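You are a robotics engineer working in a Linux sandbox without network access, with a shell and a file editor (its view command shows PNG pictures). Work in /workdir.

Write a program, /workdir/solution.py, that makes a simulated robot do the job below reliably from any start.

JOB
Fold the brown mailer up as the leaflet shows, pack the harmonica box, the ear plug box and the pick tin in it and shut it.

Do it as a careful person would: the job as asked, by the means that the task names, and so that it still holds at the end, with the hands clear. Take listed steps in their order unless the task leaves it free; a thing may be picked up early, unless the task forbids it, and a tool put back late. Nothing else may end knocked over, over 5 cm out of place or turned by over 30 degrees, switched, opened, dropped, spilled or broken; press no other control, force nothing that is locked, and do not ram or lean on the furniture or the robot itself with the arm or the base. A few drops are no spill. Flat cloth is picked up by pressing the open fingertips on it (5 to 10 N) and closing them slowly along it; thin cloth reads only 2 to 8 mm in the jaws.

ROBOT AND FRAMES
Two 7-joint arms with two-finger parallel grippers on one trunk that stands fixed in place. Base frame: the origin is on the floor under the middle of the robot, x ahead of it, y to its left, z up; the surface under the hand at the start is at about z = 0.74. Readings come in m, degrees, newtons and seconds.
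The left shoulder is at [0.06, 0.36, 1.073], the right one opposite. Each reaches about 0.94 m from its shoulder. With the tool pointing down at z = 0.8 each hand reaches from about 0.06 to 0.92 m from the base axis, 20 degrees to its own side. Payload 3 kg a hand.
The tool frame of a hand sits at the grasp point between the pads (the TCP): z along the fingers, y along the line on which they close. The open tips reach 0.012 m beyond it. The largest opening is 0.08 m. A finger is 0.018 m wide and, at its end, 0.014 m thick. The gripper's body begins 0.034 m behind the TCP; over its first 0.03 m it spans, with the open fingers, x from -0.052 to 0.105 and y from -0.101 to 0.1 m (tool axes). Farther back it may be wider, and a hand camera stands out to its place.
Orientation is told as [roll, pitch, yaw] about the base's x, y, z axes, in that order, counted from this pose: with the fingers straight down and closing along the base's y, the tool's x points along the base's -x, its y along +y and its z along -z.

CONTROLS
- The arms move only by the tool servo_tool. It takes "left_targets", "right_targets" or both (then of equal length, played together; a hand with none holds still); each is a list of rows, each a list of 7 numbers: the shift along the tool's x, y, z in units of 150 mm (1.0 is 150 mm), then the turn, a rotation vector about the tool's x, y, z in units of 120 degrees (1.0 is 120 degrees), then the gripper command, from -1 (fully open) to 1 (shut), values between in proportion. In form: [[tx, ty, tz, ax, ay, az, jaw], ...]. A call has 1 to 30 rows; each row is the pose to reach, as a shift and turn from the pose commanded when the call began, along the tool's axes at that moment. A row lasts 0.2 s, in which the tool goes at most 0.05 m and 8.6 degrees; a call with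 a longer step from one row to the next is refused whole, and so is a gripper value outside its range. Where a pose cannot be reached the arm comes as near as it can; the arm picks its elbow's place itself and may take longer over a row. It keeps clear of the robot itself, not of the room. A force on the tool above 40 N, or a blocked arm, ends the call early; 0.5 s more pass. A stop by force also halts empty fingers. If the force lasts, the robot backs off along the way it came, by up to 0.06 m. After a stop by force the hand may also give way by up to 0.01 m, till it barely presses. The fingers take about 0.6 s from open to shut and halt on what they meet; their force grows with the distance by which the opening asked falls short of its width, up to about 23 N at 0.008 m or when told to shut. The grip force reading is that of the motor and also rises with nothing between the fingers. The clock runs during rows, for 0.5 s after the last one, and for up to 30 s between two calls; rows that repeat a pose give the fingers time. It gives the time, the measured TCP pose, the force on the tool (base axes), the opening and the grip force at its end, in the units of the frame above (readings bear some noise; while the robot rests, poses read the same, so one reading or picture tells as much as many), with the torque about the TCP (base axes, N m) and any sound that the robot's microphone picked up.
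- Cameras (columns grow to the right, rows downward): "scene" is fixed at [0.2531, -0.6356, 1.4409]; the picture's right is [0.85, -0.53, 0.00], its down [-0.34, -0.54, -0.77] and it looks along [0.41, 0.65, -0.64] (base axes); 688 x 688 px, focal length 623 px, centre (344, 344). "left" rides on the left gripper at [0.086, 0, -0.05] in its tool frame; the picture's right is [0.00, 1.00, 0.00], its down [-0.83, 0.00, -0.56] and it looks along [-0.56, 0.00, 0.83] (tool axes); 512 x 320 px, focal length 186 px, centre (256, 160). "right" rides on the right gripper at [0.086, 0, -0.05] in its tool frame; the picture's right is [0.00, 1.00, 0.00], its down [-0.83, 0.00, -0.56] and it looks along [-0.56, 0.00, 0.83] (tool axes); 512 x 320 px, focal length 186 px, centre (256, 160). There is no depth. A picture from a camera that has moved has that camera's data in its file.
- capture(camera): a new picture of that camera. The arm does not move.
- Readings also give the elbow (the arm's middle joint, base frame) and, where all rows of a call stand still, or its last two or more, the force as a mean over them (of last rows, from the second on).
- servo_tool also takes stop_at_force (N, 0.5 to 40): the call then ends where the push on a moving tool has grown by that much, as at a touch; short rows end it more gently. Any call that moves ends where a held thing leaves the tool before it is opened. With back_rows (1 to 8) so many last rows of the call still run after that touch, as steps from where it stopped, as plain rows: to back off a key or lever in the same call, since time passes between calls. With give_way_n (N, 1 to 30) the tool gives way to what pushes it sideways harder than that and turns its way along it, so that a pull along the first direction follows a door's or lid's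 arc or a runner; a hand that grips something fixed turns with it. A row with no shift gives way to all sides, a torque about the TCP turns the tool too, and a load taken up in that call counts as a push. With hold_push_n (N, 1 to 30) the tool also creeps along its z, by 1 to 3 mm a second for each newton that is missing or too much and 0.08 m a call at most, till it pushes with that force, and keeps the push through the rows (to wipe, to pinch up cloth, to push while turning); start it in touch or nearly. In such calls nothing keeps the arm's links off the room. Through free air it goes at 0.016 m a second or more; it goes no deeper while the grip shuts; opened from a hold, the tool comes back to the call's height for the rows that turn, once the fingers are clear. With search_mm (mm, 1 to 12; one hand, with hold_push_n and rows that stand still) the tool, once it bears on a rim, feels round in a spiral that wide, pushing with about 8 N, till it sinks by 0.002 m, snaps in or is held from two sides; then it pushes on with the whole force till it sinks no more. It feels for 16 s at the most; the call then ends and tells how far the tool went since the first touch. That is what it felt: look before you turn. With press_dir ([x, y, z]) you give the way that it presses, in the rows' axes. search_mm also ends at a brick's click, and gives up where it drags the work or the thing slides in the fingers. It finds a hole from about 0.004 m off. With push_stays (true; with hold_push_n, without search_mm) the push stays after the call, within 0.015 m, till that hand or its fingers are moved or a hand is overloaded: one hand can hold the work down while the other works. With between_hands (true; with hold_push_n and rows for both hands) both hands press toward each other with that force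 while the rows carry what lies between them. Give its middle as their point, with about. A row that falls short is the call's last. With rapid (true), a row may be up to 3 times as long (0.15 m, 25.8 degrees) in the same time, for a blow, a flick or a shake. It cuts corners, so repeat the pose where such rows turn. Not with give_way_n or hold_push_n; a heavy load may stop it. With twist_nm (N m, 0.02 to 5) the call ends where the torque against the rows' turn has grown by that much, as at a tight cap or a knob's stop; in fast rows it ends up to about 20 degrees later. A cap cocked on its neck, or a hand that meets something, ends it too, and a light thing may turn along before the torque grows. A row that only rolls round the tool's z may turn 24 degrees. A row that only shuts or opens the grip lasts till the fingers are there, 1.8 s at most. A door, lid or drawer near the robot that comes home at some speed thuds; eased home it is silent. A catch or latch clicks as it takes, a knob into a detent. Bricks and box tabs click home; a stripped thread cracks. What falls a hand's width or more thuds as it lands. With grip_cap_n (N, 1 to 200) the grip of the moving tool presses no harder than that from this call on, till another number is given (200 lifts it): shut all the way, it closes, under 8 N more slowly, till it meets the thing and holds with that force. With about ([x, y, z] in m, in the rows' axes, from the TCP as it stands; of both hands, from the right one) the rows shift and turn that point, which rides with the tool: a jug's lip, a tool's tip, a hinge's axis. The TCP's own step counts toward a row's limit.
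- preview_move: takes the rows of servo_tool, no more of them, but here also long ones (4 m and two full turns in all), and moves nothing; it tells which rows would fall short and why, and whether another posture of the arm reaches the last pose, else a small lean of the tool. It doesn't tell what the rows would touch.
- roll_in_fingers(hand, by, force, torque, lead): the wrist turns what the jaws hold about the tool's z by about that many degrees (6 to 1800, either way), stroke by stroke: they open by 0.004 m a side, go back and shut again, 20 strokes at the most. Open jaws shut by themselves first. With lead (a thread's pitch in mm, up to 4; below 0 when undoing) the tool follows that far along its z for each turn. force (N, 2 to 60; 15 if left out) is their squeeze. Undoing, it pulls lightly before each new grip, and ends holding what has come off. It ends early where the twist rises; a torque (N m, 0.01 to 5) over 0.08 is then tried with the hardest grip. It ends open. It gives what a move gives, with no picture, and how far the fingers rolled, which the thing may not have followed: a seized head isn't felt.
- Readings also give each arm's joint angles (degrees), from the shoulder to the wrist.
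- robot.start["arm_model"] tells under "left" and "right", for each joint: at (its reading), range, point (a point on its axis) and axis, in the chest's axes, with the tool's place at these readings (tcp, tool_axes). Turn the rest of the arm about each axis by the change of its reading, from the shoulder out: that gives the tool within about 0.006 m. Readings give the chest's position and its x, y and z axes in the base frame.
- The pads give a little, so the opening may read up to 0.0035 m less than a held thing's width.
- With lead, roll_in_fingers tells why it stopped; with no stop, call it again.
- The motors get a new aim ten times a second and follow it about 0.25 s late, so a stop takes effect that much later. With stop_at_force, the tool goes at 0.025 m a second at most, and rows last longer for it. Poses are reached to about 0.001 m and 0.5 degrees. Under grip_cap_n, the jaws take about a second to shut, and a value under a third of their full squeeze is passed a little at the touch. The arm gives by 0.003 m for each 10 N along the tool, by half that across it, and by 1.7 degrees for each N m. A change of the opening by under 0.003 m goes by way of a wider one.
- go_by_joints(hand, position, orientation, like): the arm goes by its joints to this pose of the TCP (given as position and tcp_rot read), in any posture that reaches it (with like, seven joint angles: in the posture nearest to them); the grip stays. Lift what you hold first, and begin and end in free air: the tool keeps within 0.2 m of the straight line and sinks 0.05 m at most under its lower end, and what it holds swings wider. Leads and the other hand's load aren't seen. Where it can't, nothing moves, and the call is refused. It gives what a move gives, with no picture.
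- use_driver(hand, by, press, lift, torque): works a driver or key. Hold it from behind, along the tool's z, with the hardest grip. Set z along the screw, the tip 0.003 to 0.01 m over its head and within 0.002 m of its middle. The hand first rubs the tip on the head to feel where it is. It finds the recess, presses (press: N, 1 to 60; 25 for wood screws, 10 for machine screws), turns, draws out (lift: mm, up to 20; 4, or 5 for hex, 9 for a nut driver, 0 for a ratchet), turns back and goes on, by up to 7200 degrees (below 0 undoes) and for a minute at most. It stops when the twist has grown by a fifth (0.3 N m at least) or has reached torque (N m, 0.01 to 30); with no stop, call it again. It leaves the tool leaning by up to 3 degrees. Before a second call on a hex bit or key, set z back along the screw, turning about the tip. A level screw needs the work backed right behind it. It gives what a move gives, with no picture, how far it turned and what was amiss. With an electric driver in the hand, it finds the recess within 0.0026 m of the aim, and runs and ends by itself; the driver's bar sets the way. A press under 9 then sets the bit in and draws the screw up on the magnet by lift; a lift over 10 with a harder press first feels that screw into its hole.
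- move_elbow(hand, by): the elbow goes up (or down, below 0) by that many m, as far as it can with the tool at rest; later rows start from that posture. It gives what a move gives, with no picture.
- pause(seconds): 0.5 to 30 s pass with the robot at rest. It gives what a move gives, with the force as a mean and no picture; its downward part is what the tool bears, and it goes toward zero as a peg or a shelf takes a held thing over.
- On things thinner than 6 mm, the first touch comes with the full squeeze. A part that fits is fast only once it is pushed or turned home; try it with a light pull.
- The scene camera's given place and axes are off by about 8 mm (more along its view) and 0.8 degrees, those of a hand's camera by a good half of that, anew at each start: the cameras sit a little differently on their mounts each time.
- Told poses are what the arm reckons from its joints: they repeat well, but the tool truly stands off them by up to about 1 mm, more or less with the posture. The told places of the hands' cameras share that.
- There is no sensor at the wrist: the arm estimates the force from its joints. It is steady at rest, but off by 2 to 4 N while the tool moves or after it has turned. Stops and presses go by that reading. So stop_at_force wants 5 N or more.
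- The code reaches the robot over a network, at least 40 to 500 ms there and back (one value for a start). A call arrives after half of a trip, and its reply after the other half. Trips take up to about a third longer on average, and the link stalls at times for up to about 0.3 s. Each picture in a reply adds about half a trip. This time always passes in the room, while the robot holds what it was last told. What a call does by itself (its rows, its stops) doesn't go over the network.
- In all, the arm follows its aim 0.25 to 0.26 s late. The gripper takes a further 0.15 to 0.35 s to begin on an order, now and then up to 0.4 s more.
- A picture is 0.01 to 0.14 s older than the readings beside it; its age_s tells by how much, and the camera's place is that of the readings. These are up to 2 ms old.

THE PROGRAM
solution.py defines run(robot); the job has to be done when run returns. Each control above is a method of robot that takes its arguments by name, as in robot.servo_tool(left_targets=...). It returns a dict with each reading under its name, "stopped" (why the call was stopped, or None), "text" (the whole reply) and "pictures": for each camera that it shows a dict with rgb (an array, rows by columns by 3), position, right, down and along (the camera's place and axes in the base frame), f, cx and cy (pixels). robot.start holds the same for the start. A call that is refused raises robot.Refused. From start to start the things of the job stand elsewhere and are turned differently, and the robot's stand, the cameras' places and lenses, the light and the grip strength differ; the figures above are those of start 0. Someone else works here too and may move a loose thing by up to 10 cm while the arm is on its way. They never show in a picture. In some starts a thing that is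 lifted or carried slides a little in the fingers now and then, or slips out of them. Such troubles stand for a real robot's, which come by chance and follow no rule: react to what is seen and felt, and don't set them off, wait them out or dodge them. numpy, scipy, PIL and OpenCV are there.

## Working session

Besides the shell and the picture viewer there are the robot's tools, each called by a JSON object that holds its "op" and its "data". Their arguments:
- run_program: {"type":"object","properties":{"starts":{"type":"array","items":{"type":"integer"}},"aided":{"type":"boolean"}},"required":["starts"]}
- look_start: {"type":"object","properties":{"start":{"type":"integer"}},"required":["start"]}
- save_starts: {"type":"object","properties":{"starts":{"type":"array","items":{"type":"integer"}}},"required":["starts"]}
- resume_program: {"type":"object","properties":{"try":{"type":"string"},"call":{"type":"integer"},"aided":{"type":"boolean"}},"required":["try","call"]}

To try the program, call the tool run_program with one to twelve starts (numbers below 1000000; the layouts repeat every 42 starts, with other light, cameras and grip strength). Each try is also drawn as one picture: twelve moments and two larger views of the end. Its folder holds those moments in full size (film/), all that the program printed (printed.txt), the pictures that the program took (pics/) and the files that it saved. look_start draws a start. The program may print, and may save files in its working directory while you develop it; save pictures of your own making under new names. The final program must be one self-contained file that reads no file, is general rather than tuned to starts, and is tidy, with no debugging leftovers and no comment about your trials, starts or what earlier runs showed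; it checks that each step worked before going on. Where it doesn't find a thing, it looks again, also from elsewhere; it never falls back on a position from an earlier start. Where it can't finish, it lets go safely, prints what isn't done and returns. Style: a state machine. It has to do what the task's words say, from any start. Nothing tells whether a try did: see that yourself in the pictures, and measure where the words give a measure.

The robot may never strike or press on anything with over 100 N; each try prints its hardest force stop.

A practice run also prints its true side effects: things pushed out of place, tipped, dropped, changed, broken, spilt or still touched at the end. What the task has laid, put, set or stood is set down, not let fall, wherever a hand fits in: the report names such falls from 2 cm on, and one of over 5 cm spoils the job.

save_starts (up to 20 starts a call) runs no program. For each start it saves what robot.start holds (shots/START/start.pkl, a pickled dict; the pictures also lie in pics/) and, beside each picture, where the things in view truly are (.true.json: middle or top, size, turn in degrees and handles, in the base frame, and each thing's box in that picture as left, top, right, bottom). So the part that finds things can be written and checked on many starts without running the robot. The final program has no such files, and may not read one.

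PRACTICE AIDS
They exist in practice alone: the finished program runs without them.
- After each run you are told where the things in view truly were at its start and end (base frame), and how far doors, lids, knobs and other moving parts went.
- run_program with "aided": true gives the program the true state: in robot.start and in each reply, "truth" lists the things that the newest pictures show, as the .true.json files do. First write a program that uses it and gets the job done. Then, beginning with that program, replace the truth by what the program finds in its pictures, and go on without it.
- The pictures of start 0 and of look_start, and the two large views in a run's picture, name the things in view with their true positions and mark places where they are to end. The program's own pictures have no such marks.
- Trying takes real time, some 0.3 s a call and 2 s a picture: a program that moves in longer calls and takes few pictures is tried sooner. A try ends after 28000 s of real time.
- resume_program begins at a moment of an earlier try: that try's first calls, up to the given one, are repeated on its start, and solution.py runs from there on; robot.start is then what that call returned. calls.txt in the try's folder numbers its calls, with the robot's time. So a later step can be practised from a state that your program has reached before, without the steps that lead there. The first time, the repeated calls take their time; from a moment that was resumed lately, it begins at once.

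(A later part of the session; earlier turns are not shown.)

```bash
cd /workdir && cat src/e_arms.py src/g_plan.py
```

```text
# ---------------------------------------------------------------- moving

class Trouble(Exception):
    """The job cannot go on."""


# A waypoint: place of the TCP, tool axes and jaw gap (None keeps them), then its pace: at most
# step mm and turn degrees a row, in at least so many rows.
Way = namedtuple('Way', 'place axes gap step turn rows', defaults=(None, None, None, 40, 8, 1))
MIDDLE_YAW = {'left': -65, 'right': 80}
POSE_NOISE = np.diag([0.55 ** 2] * 3 + [np.radians(0.15) ** 2] * 3)


def lean_and_yaw(hand, axes):
    """Tool axes as two angles of lean and a yaw within the range of that hand's wrist."""
    up = -axes[:, 2]
    hinge = np.cross((0, 0, 1), up)
    size = np.linalg.norm(hinge) + 1e-12
    lean = hinge / size * np.degrees(np.arctan2(size, up[2]))
    level = turn_by(-lean) @ axes @ DOWN
    yaw = np.degrees(np.arctan2(level[1, 0], level[0, 0]))
    return np.array([lean[0], lean[1], wrap(yaw, MIDDLE_YAW[hand])])


def axes_between(hand, start, end, count):
    path = np.linspace(lean_and_yaw(hand, start), lean_and_yaw(hand, end), count + 1)
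    return [turn_by((a, b, 0)) @ rz(yaw) @ DOWN for a, b, yaw in path]


class Arms:
    """Plays waypoints on the robot and keeps track of the poses that it was told."""

    def __init__(self, robot):
        self.robot, self.reading = robot, dict(robot.start)
        self.aim, self.aim_doubt, self.clicks = {}, {}, 0
        for hand in HANDS:
            self.aim[hand] = Way(gap=min(self.width(hand), 80))
            self.adopt_measured_pose(hand)

    def pose(self, hand):
        turn = Rotation.from_euler('xyz', self.reading[hand + '_tcp_rot'], degrees=True)
        return np.array(self.reading[hand + '_position']) * 1000, turn.as_matrix() @ DOWN

    def width(self, hand):
        return self.reading[hand + '_grip_width'] * 1000

    def lag(self, hand):
        """How far the hand has given way to what it touches."""
        return self.pose(hand)[0] - self.aim[hand].place

    def call(self, control, **arguments):
        try:
            reply = getattr(self.robot, control)(**arguments)
        except self.robot.Refused as refusal:
            raise Trouble(f'the robot refused a move: {refusal}') from refusal
        self.reading.update(reply)
        self.clicks += 'heard: click' in reply['text']
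        return reply

    def wait(self, seconds):
        self.call('pause', seconds=seconds)

    def view(self, hand):
        picture = self.call('capture', camera=hand)['pictures'][hand]
        return View(hand, picture, {h: (*self.pose(h), self.width(h)) for h in HANDS})

    def set_posture(self, hand, way, joints):
        angles = Rotation.from_matrix(way.axes @ DOWN).as_euler('xyz', degrees=True)
        self.call('go_by_joints', hand=hand, position=[x / 1000 for x in way.place],
                  orientation=angles.tolist(), like=joints)
        self.adopt_measured_pose(hand)

    def adopt_measured_pose(self, hand):
        self.aim[hand] = Way(*self.pose(hand), self.aim[hand].gap)
        self.aim_doubt[hand] = 2 * POSE_NOISE

    def advance_aim(self, hand, aim, free):
        """Rows are relative, so the aim drifts; in free air the measured pose corrects it."""
        lever = np.eye(6)
        lever[:3, 3:] = np.cross(np.eye(3), self.aim[hand].place - aim.place)
        doubt = lever @ self.aim_doubt[hand] @ lever.T + 0.003 * POSE_NOISE
        self.aim[hand], self.aim_doubt[hand] = aim, doubt
        error = np.r_[self.lag(hand), np.radians(turn_of(self.pose(hand)[1] @ aim.axes.T))]
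        if free and np.linalg.norm(error[:3]) > 2.5:
            self.adopt_measured_pose(hand)
        elif free:
            gain = doubt @ np.linalg.inv(doubt + POSE_NOISE)
            fix = gain @ error
            self.aim[hand] = Way(aim.place + fix[:3], turn_by(np.degrees(fix[3:])) @ aim.axes,
                                 aim.gap)
            self.aim_doubt[hand] = doubt - gain @ doubt

    def cut_into_rows(self, paths):
        rows, here = {hand: [] for hand in paths}, dict(self.aim)
        for ways in zip(*paths.values()):
            goals, count = {}, 1
            for hand, way in zip(paths, ways):
                goal = goals[hand] = Way(*(old if new is None else new
                                           for old, new in zip(here[hand][:3], way)))
                turns = axes_between(hand, here[hand].axes, goal.axes, 4)
                angle = 4 * max(np.linalg.norm(turn_of(a.T @ b)) for a, b in zip(turns, turns[1:]))
                length = np.linalg.norm(goal.place - here[hand].place)
                count = max(count, way.rows, int(max(length / way.step, angle / way.turn) + 0.999))
            for hand, goal in goals.items():
                poses = zip(np.linspace(here[hand].place, goal.place, count + 1),
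                            axes_between(hand, here[hand].axes, goal.axes, count))
                rows[hand] += [Way(place, axes, goal.gap) for place, axes in poses][1:]
                here[hand] = rows[hand][-1]
        return rows

    def targets(self, hand, rows):
        place, axes = self.aim[hand][:2]
        return [np.r_[(row.place - place) @ axes / 150, turn_of(axes.T @ row.axes) / 120,
                      1 - row.gap / 40].tolist() for row in rows]

    def rows_after_stop(self, rows, why):
        """What is left of a stopped move, led in by a slow return to where it broke off."""
        row = re.search(r'row (\d+)', why)
        done = max(0, int(row[1]) - 2) if row else 0
        rest = {hand: rows[hand][done:] if hand in rows else [self.aim[hand]] for hand in HANDS}
        for hand in HANDS:
            self.adopt_measured_pose(hand)
        moved = [hand for hand in HANDS if hand in rows
                 or np.linalg.norm(rest[hand][0].place - self.aim[hand].place) > 1.5]
        lead = self.cut_into_rows({hand: [Way(*rest[hand][0][:3], 1.2, 1)] for hand in moved})
        count = max(map(len, rest.values()))
        return {hand: lead[hand] + (rest[hand] + rest[hand][-1:] * count)[1:count]
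                for hand in moved}

    def move(self, paths, free=False):
        """Play the hands' waypoints together.  free: they end touching nothing."""
        rows, stops = self.cut_into_rows(paths), 0
        while any(rows.values()):
            reply = self.call('servo_tool', **{hand + '_targets': self.targets(hand, part[:30])
                                               for hand, part in rows.items()})
            if any(float(x) > 0.02 for x in re.findall(r'short by ([\d.]+) m', reply['text'])):
                for hand in rows:
                    self.adopt_measured_pose(hand)
                raise Trouble('a pose is out of reach')
            if reply['stopped']:
                rows, stops = self.rows_after_stop(rows, reply['stopped']), stops + 1
                if stops > (2 if 'force' in reply['stopped'] else 5):
                    raise Trouble('a hand is blocked')
            else:
                for hand, part in rows.items():
                    self.advance_aim(hand, part[:30][-1], free and len(part) <= 30)
                rows = {hand: part[30:] for hand, part in rows.items()}

    def go(self, hand, *ways, free=False):
        self.move({hand: ways}, free)


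def camera_at(eye, axes, **more):
    return Way(np.asarray(eye) - axes @ (86, 0, -50), axes, **more)


def from_side(side, lean, camera=-1):
    """Tool axes that lean out to a side and close along X; the camera is inside (+1) or outside."""
    return rx(-side * lean) @ rz(90 * side * camera) @ DOWN


class Frame:
    """The mailer's frame; it makes waypoints out of places and axes given in it."""

    def __init__(self, x, y, yaw):
        self.pose = np.array([x, y, yaw])
        self.origin, self.turn = np.array([x, y, TABLE]), rz(yaw)

    def to_base(self, place):
        return self.origin + np.asarray(place) @ self.turn.T

    def way(self, place, axes, gap=None, point=TIP, **pace):
        """Bring that point of the tool to the place."""
        return Way(self.to_base(place - axes @ point), self.turn @ axes, gap, **pace)

    def touch(self, place, normal, axes, gap, **pace):
        """Bring the fingertips onto a face that runs through the place."""
        tips = corners((-8.7, -gap / 2 - 13.5, 0), (8.7, gap / 2 + 13.5, 0))
        return self.way(place - (tips @ axes.T @ normal).min() * np.asarray(normal), axes, gap,
                        **pace)


class FrontGrip:
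    """A hand on the top edge of the front wall, y out from the middle and leaning to that side."""

    def __init__(self, hold, frame, angle):
        self.hold, self.frame, self.angle = hold, frame, angle
        self.hand, self.y, self.lean, self.height = hold

    def way(self, angle=None, gap=None, out=0, lift=0, rock=0, upright=False, **pace):
        """The wall at that angle, the floor lifted or rocked up about its back crease."""
        angle = self.angle if angle is None else angle
        axes = ry((self.angle if upright else angle) - 90) @ from_side(np.sign(self.y), self.lean)
        x, z = (self.height + out) * unit(angle)
        place = (49, 0, 1.5) + ry(rock) @ (-98 - x, self.y, z + lift)
        return self.frame.way(place, ry(rock) @ axes, gap, **pace)

    def rolled(self, angle, pivot, **pace):
        """The floor rolled about a line on the table that runs along X at Y = pivot."""
        place, axes = self.way()[:2]
        hinge, roll = self.frame.to_base((0, pivot, 0)), turn_by(angle * self.frame.turn[:, 0])
        return Way(hinge + roll @ (place - hinge), roll @ axes, **pace)


# ---------------------------------------------------------------- finding room

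RIGHT_SHOULDER, RIGHT_REACH = np.array([60.0, -360.0]), 785.0
# Where the right hand stands out farthest from the mailer: place, axes and gap.
FARTHEST_RIGHT = [((-8, -275, 29), rx(28) @ DOWN, 0), ((78, -158, 127), from_side(RIGHT, 80), 0),
                  ((47, -150, 52), from_side(RIGHT, 75, 1), 80)]


def shortfall(value, wanted):
    return np.maximum(wanted - value, 0)


def leaflet_points(corner):
    """The sloping face and the left end of the leaflet's stand at the back of the table."""
    face = [(345 + 0.53 * z, -y, z) for z in range(0, 270, 15) for y in range(430, 870, 15)]
    end = [(x, -430, z) for z in range(0, 270, 15) for x in range(345, 550, 15) if x > 345 + 0.53 * z]
    return np.array(face + end) + (*corner, TABLE)


def thing_points(things):
    """Points all over the tops of the things."""
    grid = np.array([(x, y, 1) for x in np.linspace(-0.5, 0.5, 7) for y in (-0.5, 0, 0.5)])
    return np.vstack([np.zeros((0, 3))] + [Frame(*pose).to_base(grid * THINGS[name].size)
                                           for name, pose in things.items()])


def hand_clearance(way, points):
    inside = (points - way.place) @ way.axes
    low, high = hand_boxes(way.gap).transpose(1, 0, 2)[:, :, None]
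    return np.maximum(low - inside, inside - high).max(2).min()


class Room:
    """Where the open blank can lie and be slid without pushing anything."""

    def __init__(self, corner, things):
        self.corner = corner
        foot = [(x, -430) for x in range(345, 550, 15)] + [(345, -y) for y in range(430, 700, 15)]
        self.points = np.vstack([corner + foot, thing_points(things)[:, :2]]) @ (1, 1j)
        air = (BLANK.map[::BLANK.SCALE, ::BLANK.SCALE] == 255).astype(np.uint8)
        self.distance = (cv2.distanceTransform(air, cv2.DIST_L2, 5)
                         - cv2.distanceTransform(1 - air, cv2.DIST_L2, 5))
        self.obstacles = np.vstack([leaflet_points(corner), thing_points(things)])
        self.work_place = self.best_work_place()

    def clearance(self, poses):
        seen = (self.points - (poses[..., :2] @ (1, 1j))[..., None]) \
            * np.exp(-1j * np.radians(poses[..., 2:]))
        i, j = (np.clip(v + BLANK.BORDER, 0, len(self.distance) - 1).astype(int)
                for v in (seen.real, seen.imag))
        return self.distance[i, j].min(-1)

    def best_work_place(self):
        """The pose for folding: on the table, in reach of both hands, and with room for them."""
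        poses = np.array([(x, y, 0) for x in np.arange(max(475, self.corner[0] + 100), 620, 8)
                          for y in self.corner[1] - np.arange(110, 210, 8)])
        reach = np.linalg.norm(poses[:, :2] - (50, 28) - RIGHT_SHOULDER, axis=1)
        for_blank = self.clearance(poses)
        for_hand = np.array([[hand_clearance(Frame(*pose).way(*reaching), self.obstacles)
                              for reaching in FARTHEST_RIGHT] for pose in poses])
        cost = (np.linalg.norm(poses[:, :2] - (492, self.corner[1] - 170), axis=1)
                + 2 * shortfall(for_blank, 40) + 5 * shortfall(for_blank, 8)
                + (shortfall(for_hand, 25) + 10 * shortfall(for_hand, 3)).sum(1)
                + 20 * shortfall(RIGHT_REACH, reach))
        return poses[np.argmin(cost)]

    def path(self, start, goal, grip_y):
        """Poses from start to goal, by way of the detour that keeps best clear."""
        detours = np.random.default_rng(0).normal(size=(300, 1, 3)) * (50, 60, 15)
        detours[0] = 0
        share = np.linspace(0, 1, 25)[:, None]
        poses = start + (goal - start) * share + detours * np.sin(np.pi * share)
        hand = poses[..., :2] @ (1, 1j) + (-70 + 1j * grip_y) * np.exp(1j * np.radians(poses[..., 2]))
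        faults = (shortfall(self.clearance(poses), 15)
                  + 3 * shortfall(RIGHT_REACH, abs(hand - RIGHT_SHOULDER @ (1, 1j)))
                  + 3 * shortfall(poses[..., 0] - self.corner[0], 80)
                  + 3 * shortfall(self.corner[1] - poses[..., 1], 110))
        length = np.linalg.norm(np.diff(poses, axis=1) * (1, 1, 3), axis=2).sum(1)
        return poses[np.argmin(3 * faults.sum(1) + length)]


def choose_grasp(name, pose, obstacles):
    """The waypoint to take a thing from above, and whether it takes it squarely across."""
    length, width, height = THINGS[name].size
    options = []
    for skew, gap in ((0, width + 24), (0, width + 12), (90, length + 14), (22, 80), (-22, 80)):
        for yaw in wrap(pose[2] + skew, 45, 180) + np.array([0, 180]):
            if gap < 83 and yaw < 200:
                way = Frame(*pose[:2], yaw).way((0, 0, height - 10), DOWN, min(gap, 80))
                options.append((min(hand_clearance(way, obstacles), 4), -len(options), way, skew))
    *_, way, skew = max(options)
    return way, skew == 0
```

```bash
cd /workdir && cat src/h_job.py
```

```text
# ---------------------------------------------------------------- the job

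# Grips on the front wall: hand, Y, lean and height above the crease.  Each leaves the other hand
# the room that it needs.
SLIDING_HOLD, CROSSED_HOLD = ('right', -64, 22, 48), ('right', 64, 22, 48)
EAR_HOLDS = {RIGHT: ('left', 64, 22, 48), LEFT: ('right', -57, 32, 54)}
WALL_HOLDS = {LEFT: EAR_HOLDS[LEFT], RIGHT: ('left', 50, 35, 55)}
WING_HOLDS = {RIGHT: WALL_HOLDS[RIGHT], LEFT: ('right', -28, 3, 52)}
# Places in the box: X, Y, yaw and the height of what the thing lies on.
BERTHS = {'ear plug box': (4, 21, 0, 3), 'pick tin': (4, -28, 0, 3),
          'harmonica box': (-6, 0, -90, 21)}
FRONT_EDGE = 73.1       # from the front crease
LID_CREASE = np.array([48, 74.6])       # X and height
TUCKING_LID = 42        # the lid's angle at which the flap still clears the front wall
UP = (0, 0, 1)


class Handwork:
    """Ways of holding the mailer that several steps share."""

    def __init__(self, robot):
        self.arms = Arms(robot)
        self.eyes = Eyes(self.arms)
        self.go = self.arms.go
        self.grip = None            # the hand on the front wall
        self.presser = None         # the hand that holds the blank down

    def shifted(self, hand, shift, **pace):
        return Way(self.arms.aim[hand].place + self.eyes.frame.turn @ shift, **pace)

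    def park(self, side, axes=None):
        axes = from_side(side, 15) if axes is None else axes
        self.go(hand_on(side), self.eyes.frame.way((-30 + 40 * side, 240 * side, 190), axes),
                free=True)

    def rest_right_arm(self, posture):
        self.go('right', Way(self.arms.aim['right'].place.clip((0, -999, TABLE + 170), None)),
                Way(RIGHT_REST.place))
        self.arms.set_posture('right', RIGHT_REST, posture)

    def press(self, hand, x, y, axes, gap, depth):
        """Hold the blank down; the arm's own give sets the force."""
        def tips(z, **pace):
            return self.eyes.frame.touch((x, y, 3 + z), UP, axes, gap, **pace)

        self.go(hand, tips(110), tips(8, step=25), free=True)
        down = tips(-depth, step=1.5)
        self.presser = hand
        self.go(hand, tips(1.5, step=3), down._replace(place=down.place - (depth / 4, 0, 0)))
        if self.arms.lag(hand)[2] < 1.5:
            raise Trouble('the hand does not bear on the blank')

    def stop_pressing(self, height=120):
        hand, self.presser = self.presser, None
        if hand:
            self.go(hand, self.shifted(hand, (0, 0, 10), step=5),
                    self.shifted(hand, (0, 0, height), step=30), free=True)

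    def has_card(self, hand):
        return 1.2 < self.arms.width(hand) < 7

    def holds_front(self, hold):
        """Whether that grip is on, and the wall has not slid in it."""
        if not self.grip or self.grip.hold != hold or not self.has_card(self.grip.hand):
            return False
        spot = (-49, self.grip.y, 0)
        return np.linalg.norm(self.grip.frame.to_base(spot) - self.eyes.frame.to_base(spot)) < 7

    def hold_front(self, hold, upright=True):
        """Take the front wall; only then does the other hand let go of the mailer."""
        if self.holds_front(hold):
            return
        hand = hold[0]
        if self.grip and self.grip.hand == hand:
            self.release_front()
        elif upright:
            self.park(np.sign(hold[1]))
        for _ in range(3):
            angle = self.eyes.measure('front', self.eyes.state['front'], 40, [hand])
            grip = FrontGrip(hold, self.eyes.frame, 87 if upright else np.clip(angle, 62, 87))
            astride = grip.way(angle, 50, upright=True, step=15)
            above = Way(astride.place - 60 * astride.axes[:, 2], astride.axes, 50)
            self.go(hand, above, astride, free=True)
            self.go(hand, grip.way(angle, 22, upright=True, rows=2),
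                    grip.way(gap=12, step=6, rows=3), grip.way(gap=0, rows=2))
            if self.has_card(hand):
                self.release_front()
                self.stop_pressing()
                self.grip, self.eyes.state['front'] = grip, grip.angle
                return
            self.go(hand, Way(gap=50, rows=3), above._replace(step=15), free=True)
        raise Trouble('the front wall cannot be taken hold of')

    def release_front(self):
        grip, self.grip = self.grip, None
        if grip:
            self.go(grip.hand, Way(gap=50, rows=3), grip.way(out=60, step=15), free=True)

    def bear_down(self, angle=87):
        """Set the held front wall at that angle, and press the floor on the table with it."""
        grip = self.grip
        self.go(grip.hand, *[grip.way(a, lift=-5, step=6) for a in span(grip.angle, angle, 6)])
        grip.angle = self.eyes.state['front'] = angle

    def slide(self, poses, spare=()):
        """Slide the held mailer through the poses.  Tells whether it arrived."""
        grip, ways = self.grip, []
        for pose in poses:
            grip.frame = Frame(*pose)
            ways.append(grip.way(lift=1, step=14, turn=4))
        self.go(grip.hand, *ways, grip.way())
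        self.eyes.state.update(zip(POSE, poses[-1]))
        self.eyes.locate(spare=spare)
        return (abs(self.eyes.frame.pose - poses[-1]) < (12, 12, 4)).all()

    def let_go(self):
        """Take both hands off the work."""
        self.release_front()
        self.stop_pressing()
        for hand in HANDS:
            place, axes, gap = self.arms.aim[hand][:3]
            back = place - 50 * axes[:, 2]
            self.go(hand, Way(gap=min(max(gap, self.arms.width(hand) + 10), 80), rows=3),
                    Way(back, step=10), Way(np.r_[back[:2], max(back[2], TABLE + 260)], step=25))


class Folding(Handwork):
    """The steps that make a box of the blank.  Each tells whether it worked."""

    def __init__(self, robot):
        super().__init__(robot)
        self.survey_eyes = cycle([(430, 220, 1130), (480, 120, 1160), (400, 300, 1160)])
        self.pry_heights = cycle([1.5, 0.7, 2.2, 0.0])

    def survey(self):
        self.stop_pressing()
        self.rest_right_arm(ELBOW_IN)
        return self.eyes.survey(next(self.survey_eyes))

    def pry_side(self):
        """The side of the blank from which the right hand comes at its front edge."""
        return RIGHT if self.eyes.state['yaw'] < 56 else LEFT

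    def at_front_edge(self, out, z, y, lean=14, **pace):
        """The low corner of the shut fingers' outer face, that far out from the front crease."""
        axes = from_side(np.sign(y), lean)
        corner = (8.7, 12.8 * np.sign(axes[0, 1]), 12)
        return self.eyes.frame.way((-49 - out, y, z), axes, 0, corner, **pace)

    def on_front_wall(self, angle, radius, dz, y, lean=14, **pace):
        out, z = radius * unit(angle) + 1.5 * unit(angle - 90)
        return self.at_front_edge(out, z + 1.5 + dz, y, lean, **pace)

    def make_room(self):
        """Push the blank on by its front edge if the leaflet is in the way of the prying hand."""
        frame, leaflet = self.eyes.frame, leaflet_points(self.eyes.table_corner)
        ways = [self.at_front_edge(FRONT_EDGE + 9, 0, y * self.pry_side()) for y in (17, 50, 80)]
        push = next((push for push in range(0, 120, 10) if all(
            hand_clearance(way, leaflet - push * frame.turn[:, 0]) > 12 for way in ways)), 120)
        if not push:
            return True

        def tips(x, z, **pace):
            return frame.way((x - 57.7 - FRONT_EDGE, 5, z), rz(180) @ DOWN, 80, **pace)

        self.go('left', Way(self.arms.aim['left'].place + (-60, 150, 80)))
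        self.go('right', tips(60, 130), tips(-8, 40), tips(-8, 8, step=15), free=True)
        self.go('right', tips(-6, 1.5, step=1.5), tips(push + 15, 1.5, step=6),
                tips(push + 5, 10, step=6), tips(push + 5, 130), free=True)
        return 'survey'

    def pry_front(self):
        """Hold the floor down, press a fingertip against the front edge and lift it by friction."""
        side, frame = self.pry_side(), self.eyes.frame
        y, z, radius = 17 * side, next(self.pry_heights), FRONT_EDGE - 4
        if not self.presser:
            self.go('right', frame.way((-150, 150 * side, 130), from_side(side, 14), 0))
            self.press('left', 26, -48 * side, rz(-25 * side) @ ry(22) @ rz(-179) @ DOWN, 50, 8)
        self.go('right', self.at_front_edge(FRONT_EDGE + 9, 35, 60 * side), free=True)
        self.eyes.locate(spare=['right'])
        if np.linalg.norm(self.eyes.frame.pose - frame.pose) > 12:
            return 'survey'
        self.go('right', self.at_front_edge(FRONT_EDGE + 9, 30, y),
                self.at_front_edge(FRONT_EDGE + 9, 6, y, step=15), free=True)
        self.go('right', self.at_front_edge(FRONT_EDGE + 7, 3.5, y, step=3),
                self.at_front_edge(FRONT_EDGE + 3, z, y, step=1),
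                self.at_front_edge(radius, z, y, step=1))
        y += self.arms.lag('right') @ frame.turn[:, 1]
        self.go('right', *[self.on_front_wall(a, radius - a / 25, z, y) for a in span(0, 36, 2.5)])
        self.go('right', self.on_front_wall(36, FRONT_EDGE + 8, z, y, step=5),
                self.at_front_edge(FRONT_EDGE + 9, 25, y, step=10),
                self.at_front_edge(FRONT_EDGE + 9, 20, 80 * side), free=True)
        return self.eyes.measure('front', 9, 0, ['right']) > 5

    def fold_front(self):
        """Push the front wall up and past upright, and wait there till the crease has set."""
        y, radius = 80 * self.pry_side(), FRONT_EDGE - 3
        rest = max(self.eyes.state['front'], 12)
        low = 3 + radius * (sind(rest) - sind(12))
        self.go('right', self.at_front_edge(FRONT_EDGE + 9, low + 17, y),
                self.at_front_edge(FRONT_EDGE + 7, low, y, step=6),
                self.at_front_edge(radius * cosd(rest) - 0.5, low, y, step=2),
                *[self.at_front_edge(radius * cosd(a), 3 + radius * (sind(a) - sind(12)), y)
                  for a in span(rest, max(rest, 45), 4)])
        self.go('right', self.on_front_wall(55, FRONT_EDGE, -14, y, 18, step=5),
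                self.on_front_wall(70, FRONT_EDGE, -16, y, 22, step=6),
                *[self.on_front_wall(a, 56, 0, y, 22, step=7) for a in span(90, 120, 8)])
        self.arms.wait(4)
        self.go('right', *[self.on_front_wall(a, 58, 0, y, 22, step=10) for a in span(120, 90, 12)],
                self.at_front_edge(70, 60, y, 22, step=10),
                self.at_front_edge(70, 100, y, 22, step=20), free=True)
        angle = self.eyes.measure('front', 67, 0, ['right'])
        return 'pry up the front wall' if angle < 5 else angle > 55

    def turn_to_robot(self):
        """A blank that lies crosswise is turned round far enough for the usual grip."""
        if self.pry_side() == RIGHT:
            return True
        room = Room(self.eyes.table_corner, self.eyes.things)
        self.hold_front(CROSSED_HOLD, upright=False)
        self.stand_by(room.work_place)
        self.slide(room.path(self.grip.frame.pose, room.work_place + (15, -10, 45), self.grip.y))
        self.release_front()
        self.rest_right_arm(ELBOW_IN)
        self.go('right', self.at_front_edge(70, 110, -80, 22), free=True)
        return self.pry_side() == RIGHT

    def stand_by(self, place):
        self.go('left', Frame(*place).way((30, 230, 210), rz(-120) @ DOWN), free=True)

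    def slide_to_work_place(self):
        room = Room(self.eyes.table_corner, self.eyes.things)
        self.hold_front(SLIDING_HOLD, upright=False)
        self.stand_by(room.work_place)
        return self.slide(room.path(self.grip.frame.pose, room.work_place, self.grip.y), ['left'])

    def crease_back(self):
        """Hold the back wall down and rock the floor up, so that the lid then stands off."""
        self.hold_front(SLIDING_HOLD, upright=False)

        def rock(start, end, step):
            self.go('right', *[self.grip.way(self.grip.angle - 0.48 * a, rock=a,
                                             step=step if a > 3 else 3) for a in span(start, end, 6)])

        self.press('left', 98, 62, ry(20) @ rx(-18) @ rz(-160) @ DOWN, 0, 6)
        rock(0, 66, 8)
        self.arms.wait(5)
        rock(66, 38, 10)
        self.stop_pressing(90)
        self.go('left', self.shifted('left', (-40, 200, 60)), free=True)
        rock(38, 0, 10)
        return self.eyes.measure('back', 27, 0, ['left']) > 18

    def under_lid(self, angle, axes, y=55, off=22, radius=183, **pace):
        """The shut fingers across the outside of the lid, with the back wall at that angle."""
        x, z = radius * unit(angle) + off * unit(angle - 90)
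        return self.eyes.frame.way((49 + x, y, 1.5 + z), axes, 0, **pace)

    def raise_back(self):
        """Reach under the lid and swing it over with the back wall."""
        axes, angle = rz(8) @ from_side(LEFT, 55, 1), self.eyes.state['back']
        self.go('left', self.eyes.frame.way((150, 220, 150), axes, 0),
                self.under_lid(angle, axes, 130, 20, 195),
                self.under_lid(angle, axes, 85, 34, 195, step=15),
                self.under_lid(angle, axes, 55, 34, 195, step=10),
                self.under_lid(angle + 3, axes, radius=195, step=10),
                self.under_lid(max(angle + 3, 45), axes, radius=195, step=15), free=True)
        if not self.presser:
            self.release_front()
            self.press('right', -6, -196, from_side(RIGHT, 10), 56, 9)
            self.eyes.locate({'back': 40, 'tilt': 2})
            self.eyes.state['tilt'] = 0.0
        self.go('left', *[self.under_lid(a, axes, radius=np.interp(a, (30, 90), (195, 183)), step=20)
                          for a in span(48, 142, 8)])
        self.arms.wait(3)
        self.go('left', *[self.under_lid(a, axes, step=30) for a in span(142, 66, 10)],
                self.under_lid(66, axes, 200), free=True)
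        return self.eyes.measure('back', 73, 20, ['left']) > 55

    def set_back(self):
        """Press the back wall right down, so that it springs back only as far as upright."""
        frame, axes = self.eyes.frame, rz(-172) @ DOWN

        def push(angle, lean, step):
            x, z = 58 * unit(angle) + 1.5 * unit(angle - 90)
            return frame.way((49 + x, 20, 1.5 + z), ry(lean) @ axes, 0, (-8.7, 0, 12), step=step)

        self.go('left', frame.way((170, 240, 190), rz(-40) @ DOWN),
                frame.way((190, 200, 150), ry(10) @ axes), frame.way((180, 20, 62), ry(15) @ axes),
                free=True)
        self.go('left', push(90, 20, 20), push(110, 20, 10), push(135, 5, 8),
                *[push(a, 0, 3) for a in span(140, 158, 6)])
        self.arms.wait(7)
        self.go('left', push(135, 0, 8), push(110, 15, 12), push(90, 20, 12),
                frame.way((150, 20, 80), ry(15) @ axes, step=15),
                frame.way((160, 240, 190), rz(-120) @ DOWN), free=True)
        self.eyes.state.update({'front': 55, 'left back ear': -35, 'right back ear': -35})
        return self.eyes.measure('back', 94, 60, ['left']) > 84

    def fold_front_ear(self, side):
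        hand, axes = hand_on(side), from_side(side, 20)
        self.hold_front(EAR_HOLDS[side])
        self.bear_down()
        self.eyes.locate(spare=[hand])

        def sweep(angle, radius=33, z=42, step=8):
            y, x = radius * unit(angle)
            return self.eyes.frame.way((x - 49, side * (84.8 + y), z), axes, 0, step=step)

        self.go(hand, sweep(-55, 45, 110, 40), sweep(-55, 45, step=20), free=True)
        self.go(hand, *[sweep(a) for a in span(-30, 120, 13)])
        self.arms.wait(6)
        self.go(hand, sweep(100), sweep(70), sweep(40), sweep(30, 40, 110, 20), free=True)
        return self.eyes.measure(hand + ' front ear', 87, 0, [hand]) > 60

    def fold_back_ear(self, side):
        hand, axes, frame = hand_on(side), from_side(side, 75, 1), self.eyes.frame
        slant = 43 / np.tan(np.radians(self.eyes.state['back']))

        def pad(x, y, gap, z=43, **pace):
            point = (0, np.sign(axes[0, 1]) * gap / 2, 12)
            return frame.way((x, side * y, z), axes, gap, point, **pace)

        def sweep(angle, step):
            y, x = np.interp(angle, (0, 90, 150), (37, 33, 27)) * unit(angle)
            x += np.interp(angle, (85, 110), (0, 13.5)) - slant * np.interp(angle, (60, 100), (0, 0.7))
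            return pad(49 - x, 84.8 + y, np.interp(angle, (0, 65), (64, 0)), step=step)

        behind = 87 + 1.2 * slant
        self.go(hand, frame.way((-40, side * 220, 190), from_side(side, 15)),
                frame.way((-30, side * 220, 190), from_side(side, 15, 1)), pad(30, 190, 80, 103),
                pad(behind, 150, 80, 52, step=25), pad(behind, 112, 80, 52, step=10), free=True)
        self.go(hand, pad(60, 118, 70, 50, step=8), *[sweep(a, 8) for a in span(0, 155, 10.5)])
        self.arms.wait(5)
        self.go(hand, *[sweep(a, 10) for a in span(155, 95, 15)], pad(0, 125, 0, step=12),
                pad(-10, 200, 0, 103), free=True)
        self.eyes.state['back'] = min(self.eyes.state['back'], 82)
        return self.eyes.measure(hand + ' back ear', 85, -35, [hand]) > 60

    def straighten_back(self):
        """The side walls only roll home over the ears of an upright back wall."""
        axes = from_side(LEFT, 60, 1)
        self.go('left', self.under_lid(68, axes, 200, 35), self.under_lid(68, axes, off=35, step=25),
                free=True)
        self.go('left', *[self.under_lid(a, axes, step=12) for a in span(68, 93, 8)])
        self.go('left', self.under_lid(88, axes, step=3), self.under_lid(80, axes, step=15),
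                self.under_lid(80, axes, 200))
        self.park(LEFT, DOWN)
        return self.eyes.measure('back', 90, 70, ['left']) > 85

    def beside_wall(self, side, y, z, gap=0, **pace):
        """The outer face of the inner finger, leaning in at a side wall."""
        point = (0, -side * (gap / 2 + 13.5 if gap else 12.8), 12)
        return self.eyes.frame.way((-8, side * y, z), rx(-side * 28) @ DOWN, gap, point, **pace)

    def astride_wall(self, side, z, gap, lean=0, **pace):
        """The fingers astride a side wall, with the outer pad against it."""
        point = (0, side * max(gap, 9) / 2, 12)
        return self.eyes.frame.way((-8, side * 89.7, z), rx(-side * lean) @ DOWN, gap, point, **pace)

    def raise_side_wall(self, side):
        """Roll the floor to lift the strip's end, reach under it and stand it up."""
        hand, grip, pivot = hand_on(side), self.grip, -135 if side == LEFT else 90
        self.go(hand, self.beside_wall(side, 262, 150), self.beside_wall(side, 262, 35, step=25),
                free=True)
        self.go(grip.hand, grip.way(), grip.rolled(16 * side, pivot, turn=3))
        self.go(hand, self.beside_wall(side, 218, 34, step=10))
        self.go(grip.hand, grip.way(turn=3), grip.way(lift=-5, step=2))
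        arc = ((28, 0), (36, 0), (45, 10), (55, 20), (65, 34), (75, 34), (86, 34))
        self.go(hand, *[self.beside_wall(side, 79.2 + 151 * cosd(a), 151 * sind(a) - 18, gap, step=10)
                        for a, gap in arc])
        self.bear_down(90)
        return self.eyes.measure(hand + ' outer', 84, 0) > 60

    def roll_side_wall(self, side):
        """Roll the strip over the ears, squeeze it double and press its tab into the slot."""
        hand, clicks = hand_on(side), self.arms.clicks
        self.bear_down()
        self.hold_front(WALL_HOLDS[side])
        self.bear_down()
        self.park(side, DOWN)
        if not self.raise_side_wall(side):
            return False
        roll = [(88.2, 74.6) + 33 * unit(90 + a) + 1.5 * unit(a) for a in span(0, 100, 14)]
        self.go(hand, self.beside_wall(side, 94, 108, 34, step=8),
                *[self.beside_wall(side, y, z, 34, step=4) for y, z in roll])
        astride = partial(self.astride_wall, side)
        down = ((55, 34, 22), (50, 32, 14), (44, 30, 6), (38, 28, 0), (38, 20, 0))
        self.go(hand, *[astride(*stage, step=3, turn=4, rows=3) for stage in down])
        self.go(hand, *[astride(z, gap, rows=4) for z, gap in ((41, 15), (44, 12), (47, 9), (50, 6))],
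                Way(gap=0, rows=2))
        self.go(hand, astride(44, 0, step=3), astride(44, 13, rows=3))
        self.go(hand, astride(35, 13, step=3))
        self.go(hand, astride(31, 0, step=4, rows=3))
        for z in (26, 23, 21, 19.5):
            self.go(hand, astride(z, 0, step=1.5))
            if self.arms.clicks > clicks:
                break
        self.go(hand, astride(29, 0, step=3), Way(gap=30, rows=3), astride(110, 30, step=20),
                free=True)
        if self.arms.clicks == clicks:
            raise Trouble(f'the tab of the {hand} wall has not clicked home')
        self.eyes.state.update({hand + ' outer': 90, hand + ' top': 82, hand + ' inner': 98,
                                hand + ' front ear': 89, hand + ' back ear': 89})
        return True

    def fold_wing(self, side):
        """Sweep the wing in, and pinch it nearly flat on the lid till the crease has set."""
        hand, axes = hand_on(side), from_side(side, 80)
        self.bear_down()
        self.hold_front(WING_HOLDS[side])
        self.bear_down()
        self.eyes.locate(spare=[hand])
        frame = self.eyes.frame

        def pad(x, y, **pace):
            gap = np.clip(2 * (78 - x), 0, 80)
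            return frame.way((x + gap / 2, side * y, 127), axes, gap, **pace)

        def sweep(angle):
            y, x = np.interp(angle, (0, 90, 150), (50, 46, 38)) * unit(angle)
            hinge = np.interp(angle, (80, 130), (48, 56)) + np.interp(angle, (80, 100), (13.5, 0))
            return pad(hinge - x, 77.2 + y, step=12)

        self.go(hand, frame.way((20, side * 200, 170), from_side(side, 40), 0), pad(20, 158),
                pad(78, 158, step=25), pad(78, 127, step=15), free=True)
        self.go(hand, *[sweep(a) for a in span(0, 125, 11)])
        self.go(hand, *[frame.way((46, side * y, 127), axes, gap, rows=2)
                        for y, gap in ((52, 60), (46, 40), (43, 28), (43, 17))])
        self.arms.wait(8)
        self.go(hand, Way(gap=80, rows=2), frame.way((15, side * 43, 127), axes, step=12),
                frame.way((15, side * 150, 127), axes, step=25), free=True)
        return self.eyes.measure(hand + ' wing', 93, 0, [hand]) > 82

    def open_lid(self):
        """Take the lid back by its flap, out of the way; this creases the flap too."""
        frame = self.eyes.frame

        def flap(lid, radius=49, gap=None, **pace):
            x, z = (49, 1.5 + radius) + 73.1 * unit(86) + 94.5 * unit(90 + lid)
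            return frame.way((x, 36, z), from_side(LEFT, 24), gap, **pace)

        self.go('left', frame.way((0, 240, 260), from_side(LEFT, 15, 0)),
                frame.way((50, 160, 290), from_side(LEFT, 22), 70), flap(0, 100), flap(0, step=20),
                free=True)
        self.go('left', flap(0, gap=0, rows=2))
        self.go('left', *[flap(a, step=15) for a in span(0, -120, 8)])
        self.arms.wait(6)
        self.go('left', *[flap(a, step=15) for a in span(-120, -80, 9)])
        self.go('left', flap(-80, gap=50, rows=2), flap(-80, 130, step=20),
                frame.way((140, 250, 220), from_side(LEFT, 22)), free=True)
        self.eyes.state.update(flap=76, back=86)
        return self.eyes.measure('lid', -70, -90, ['left']) < -45
```

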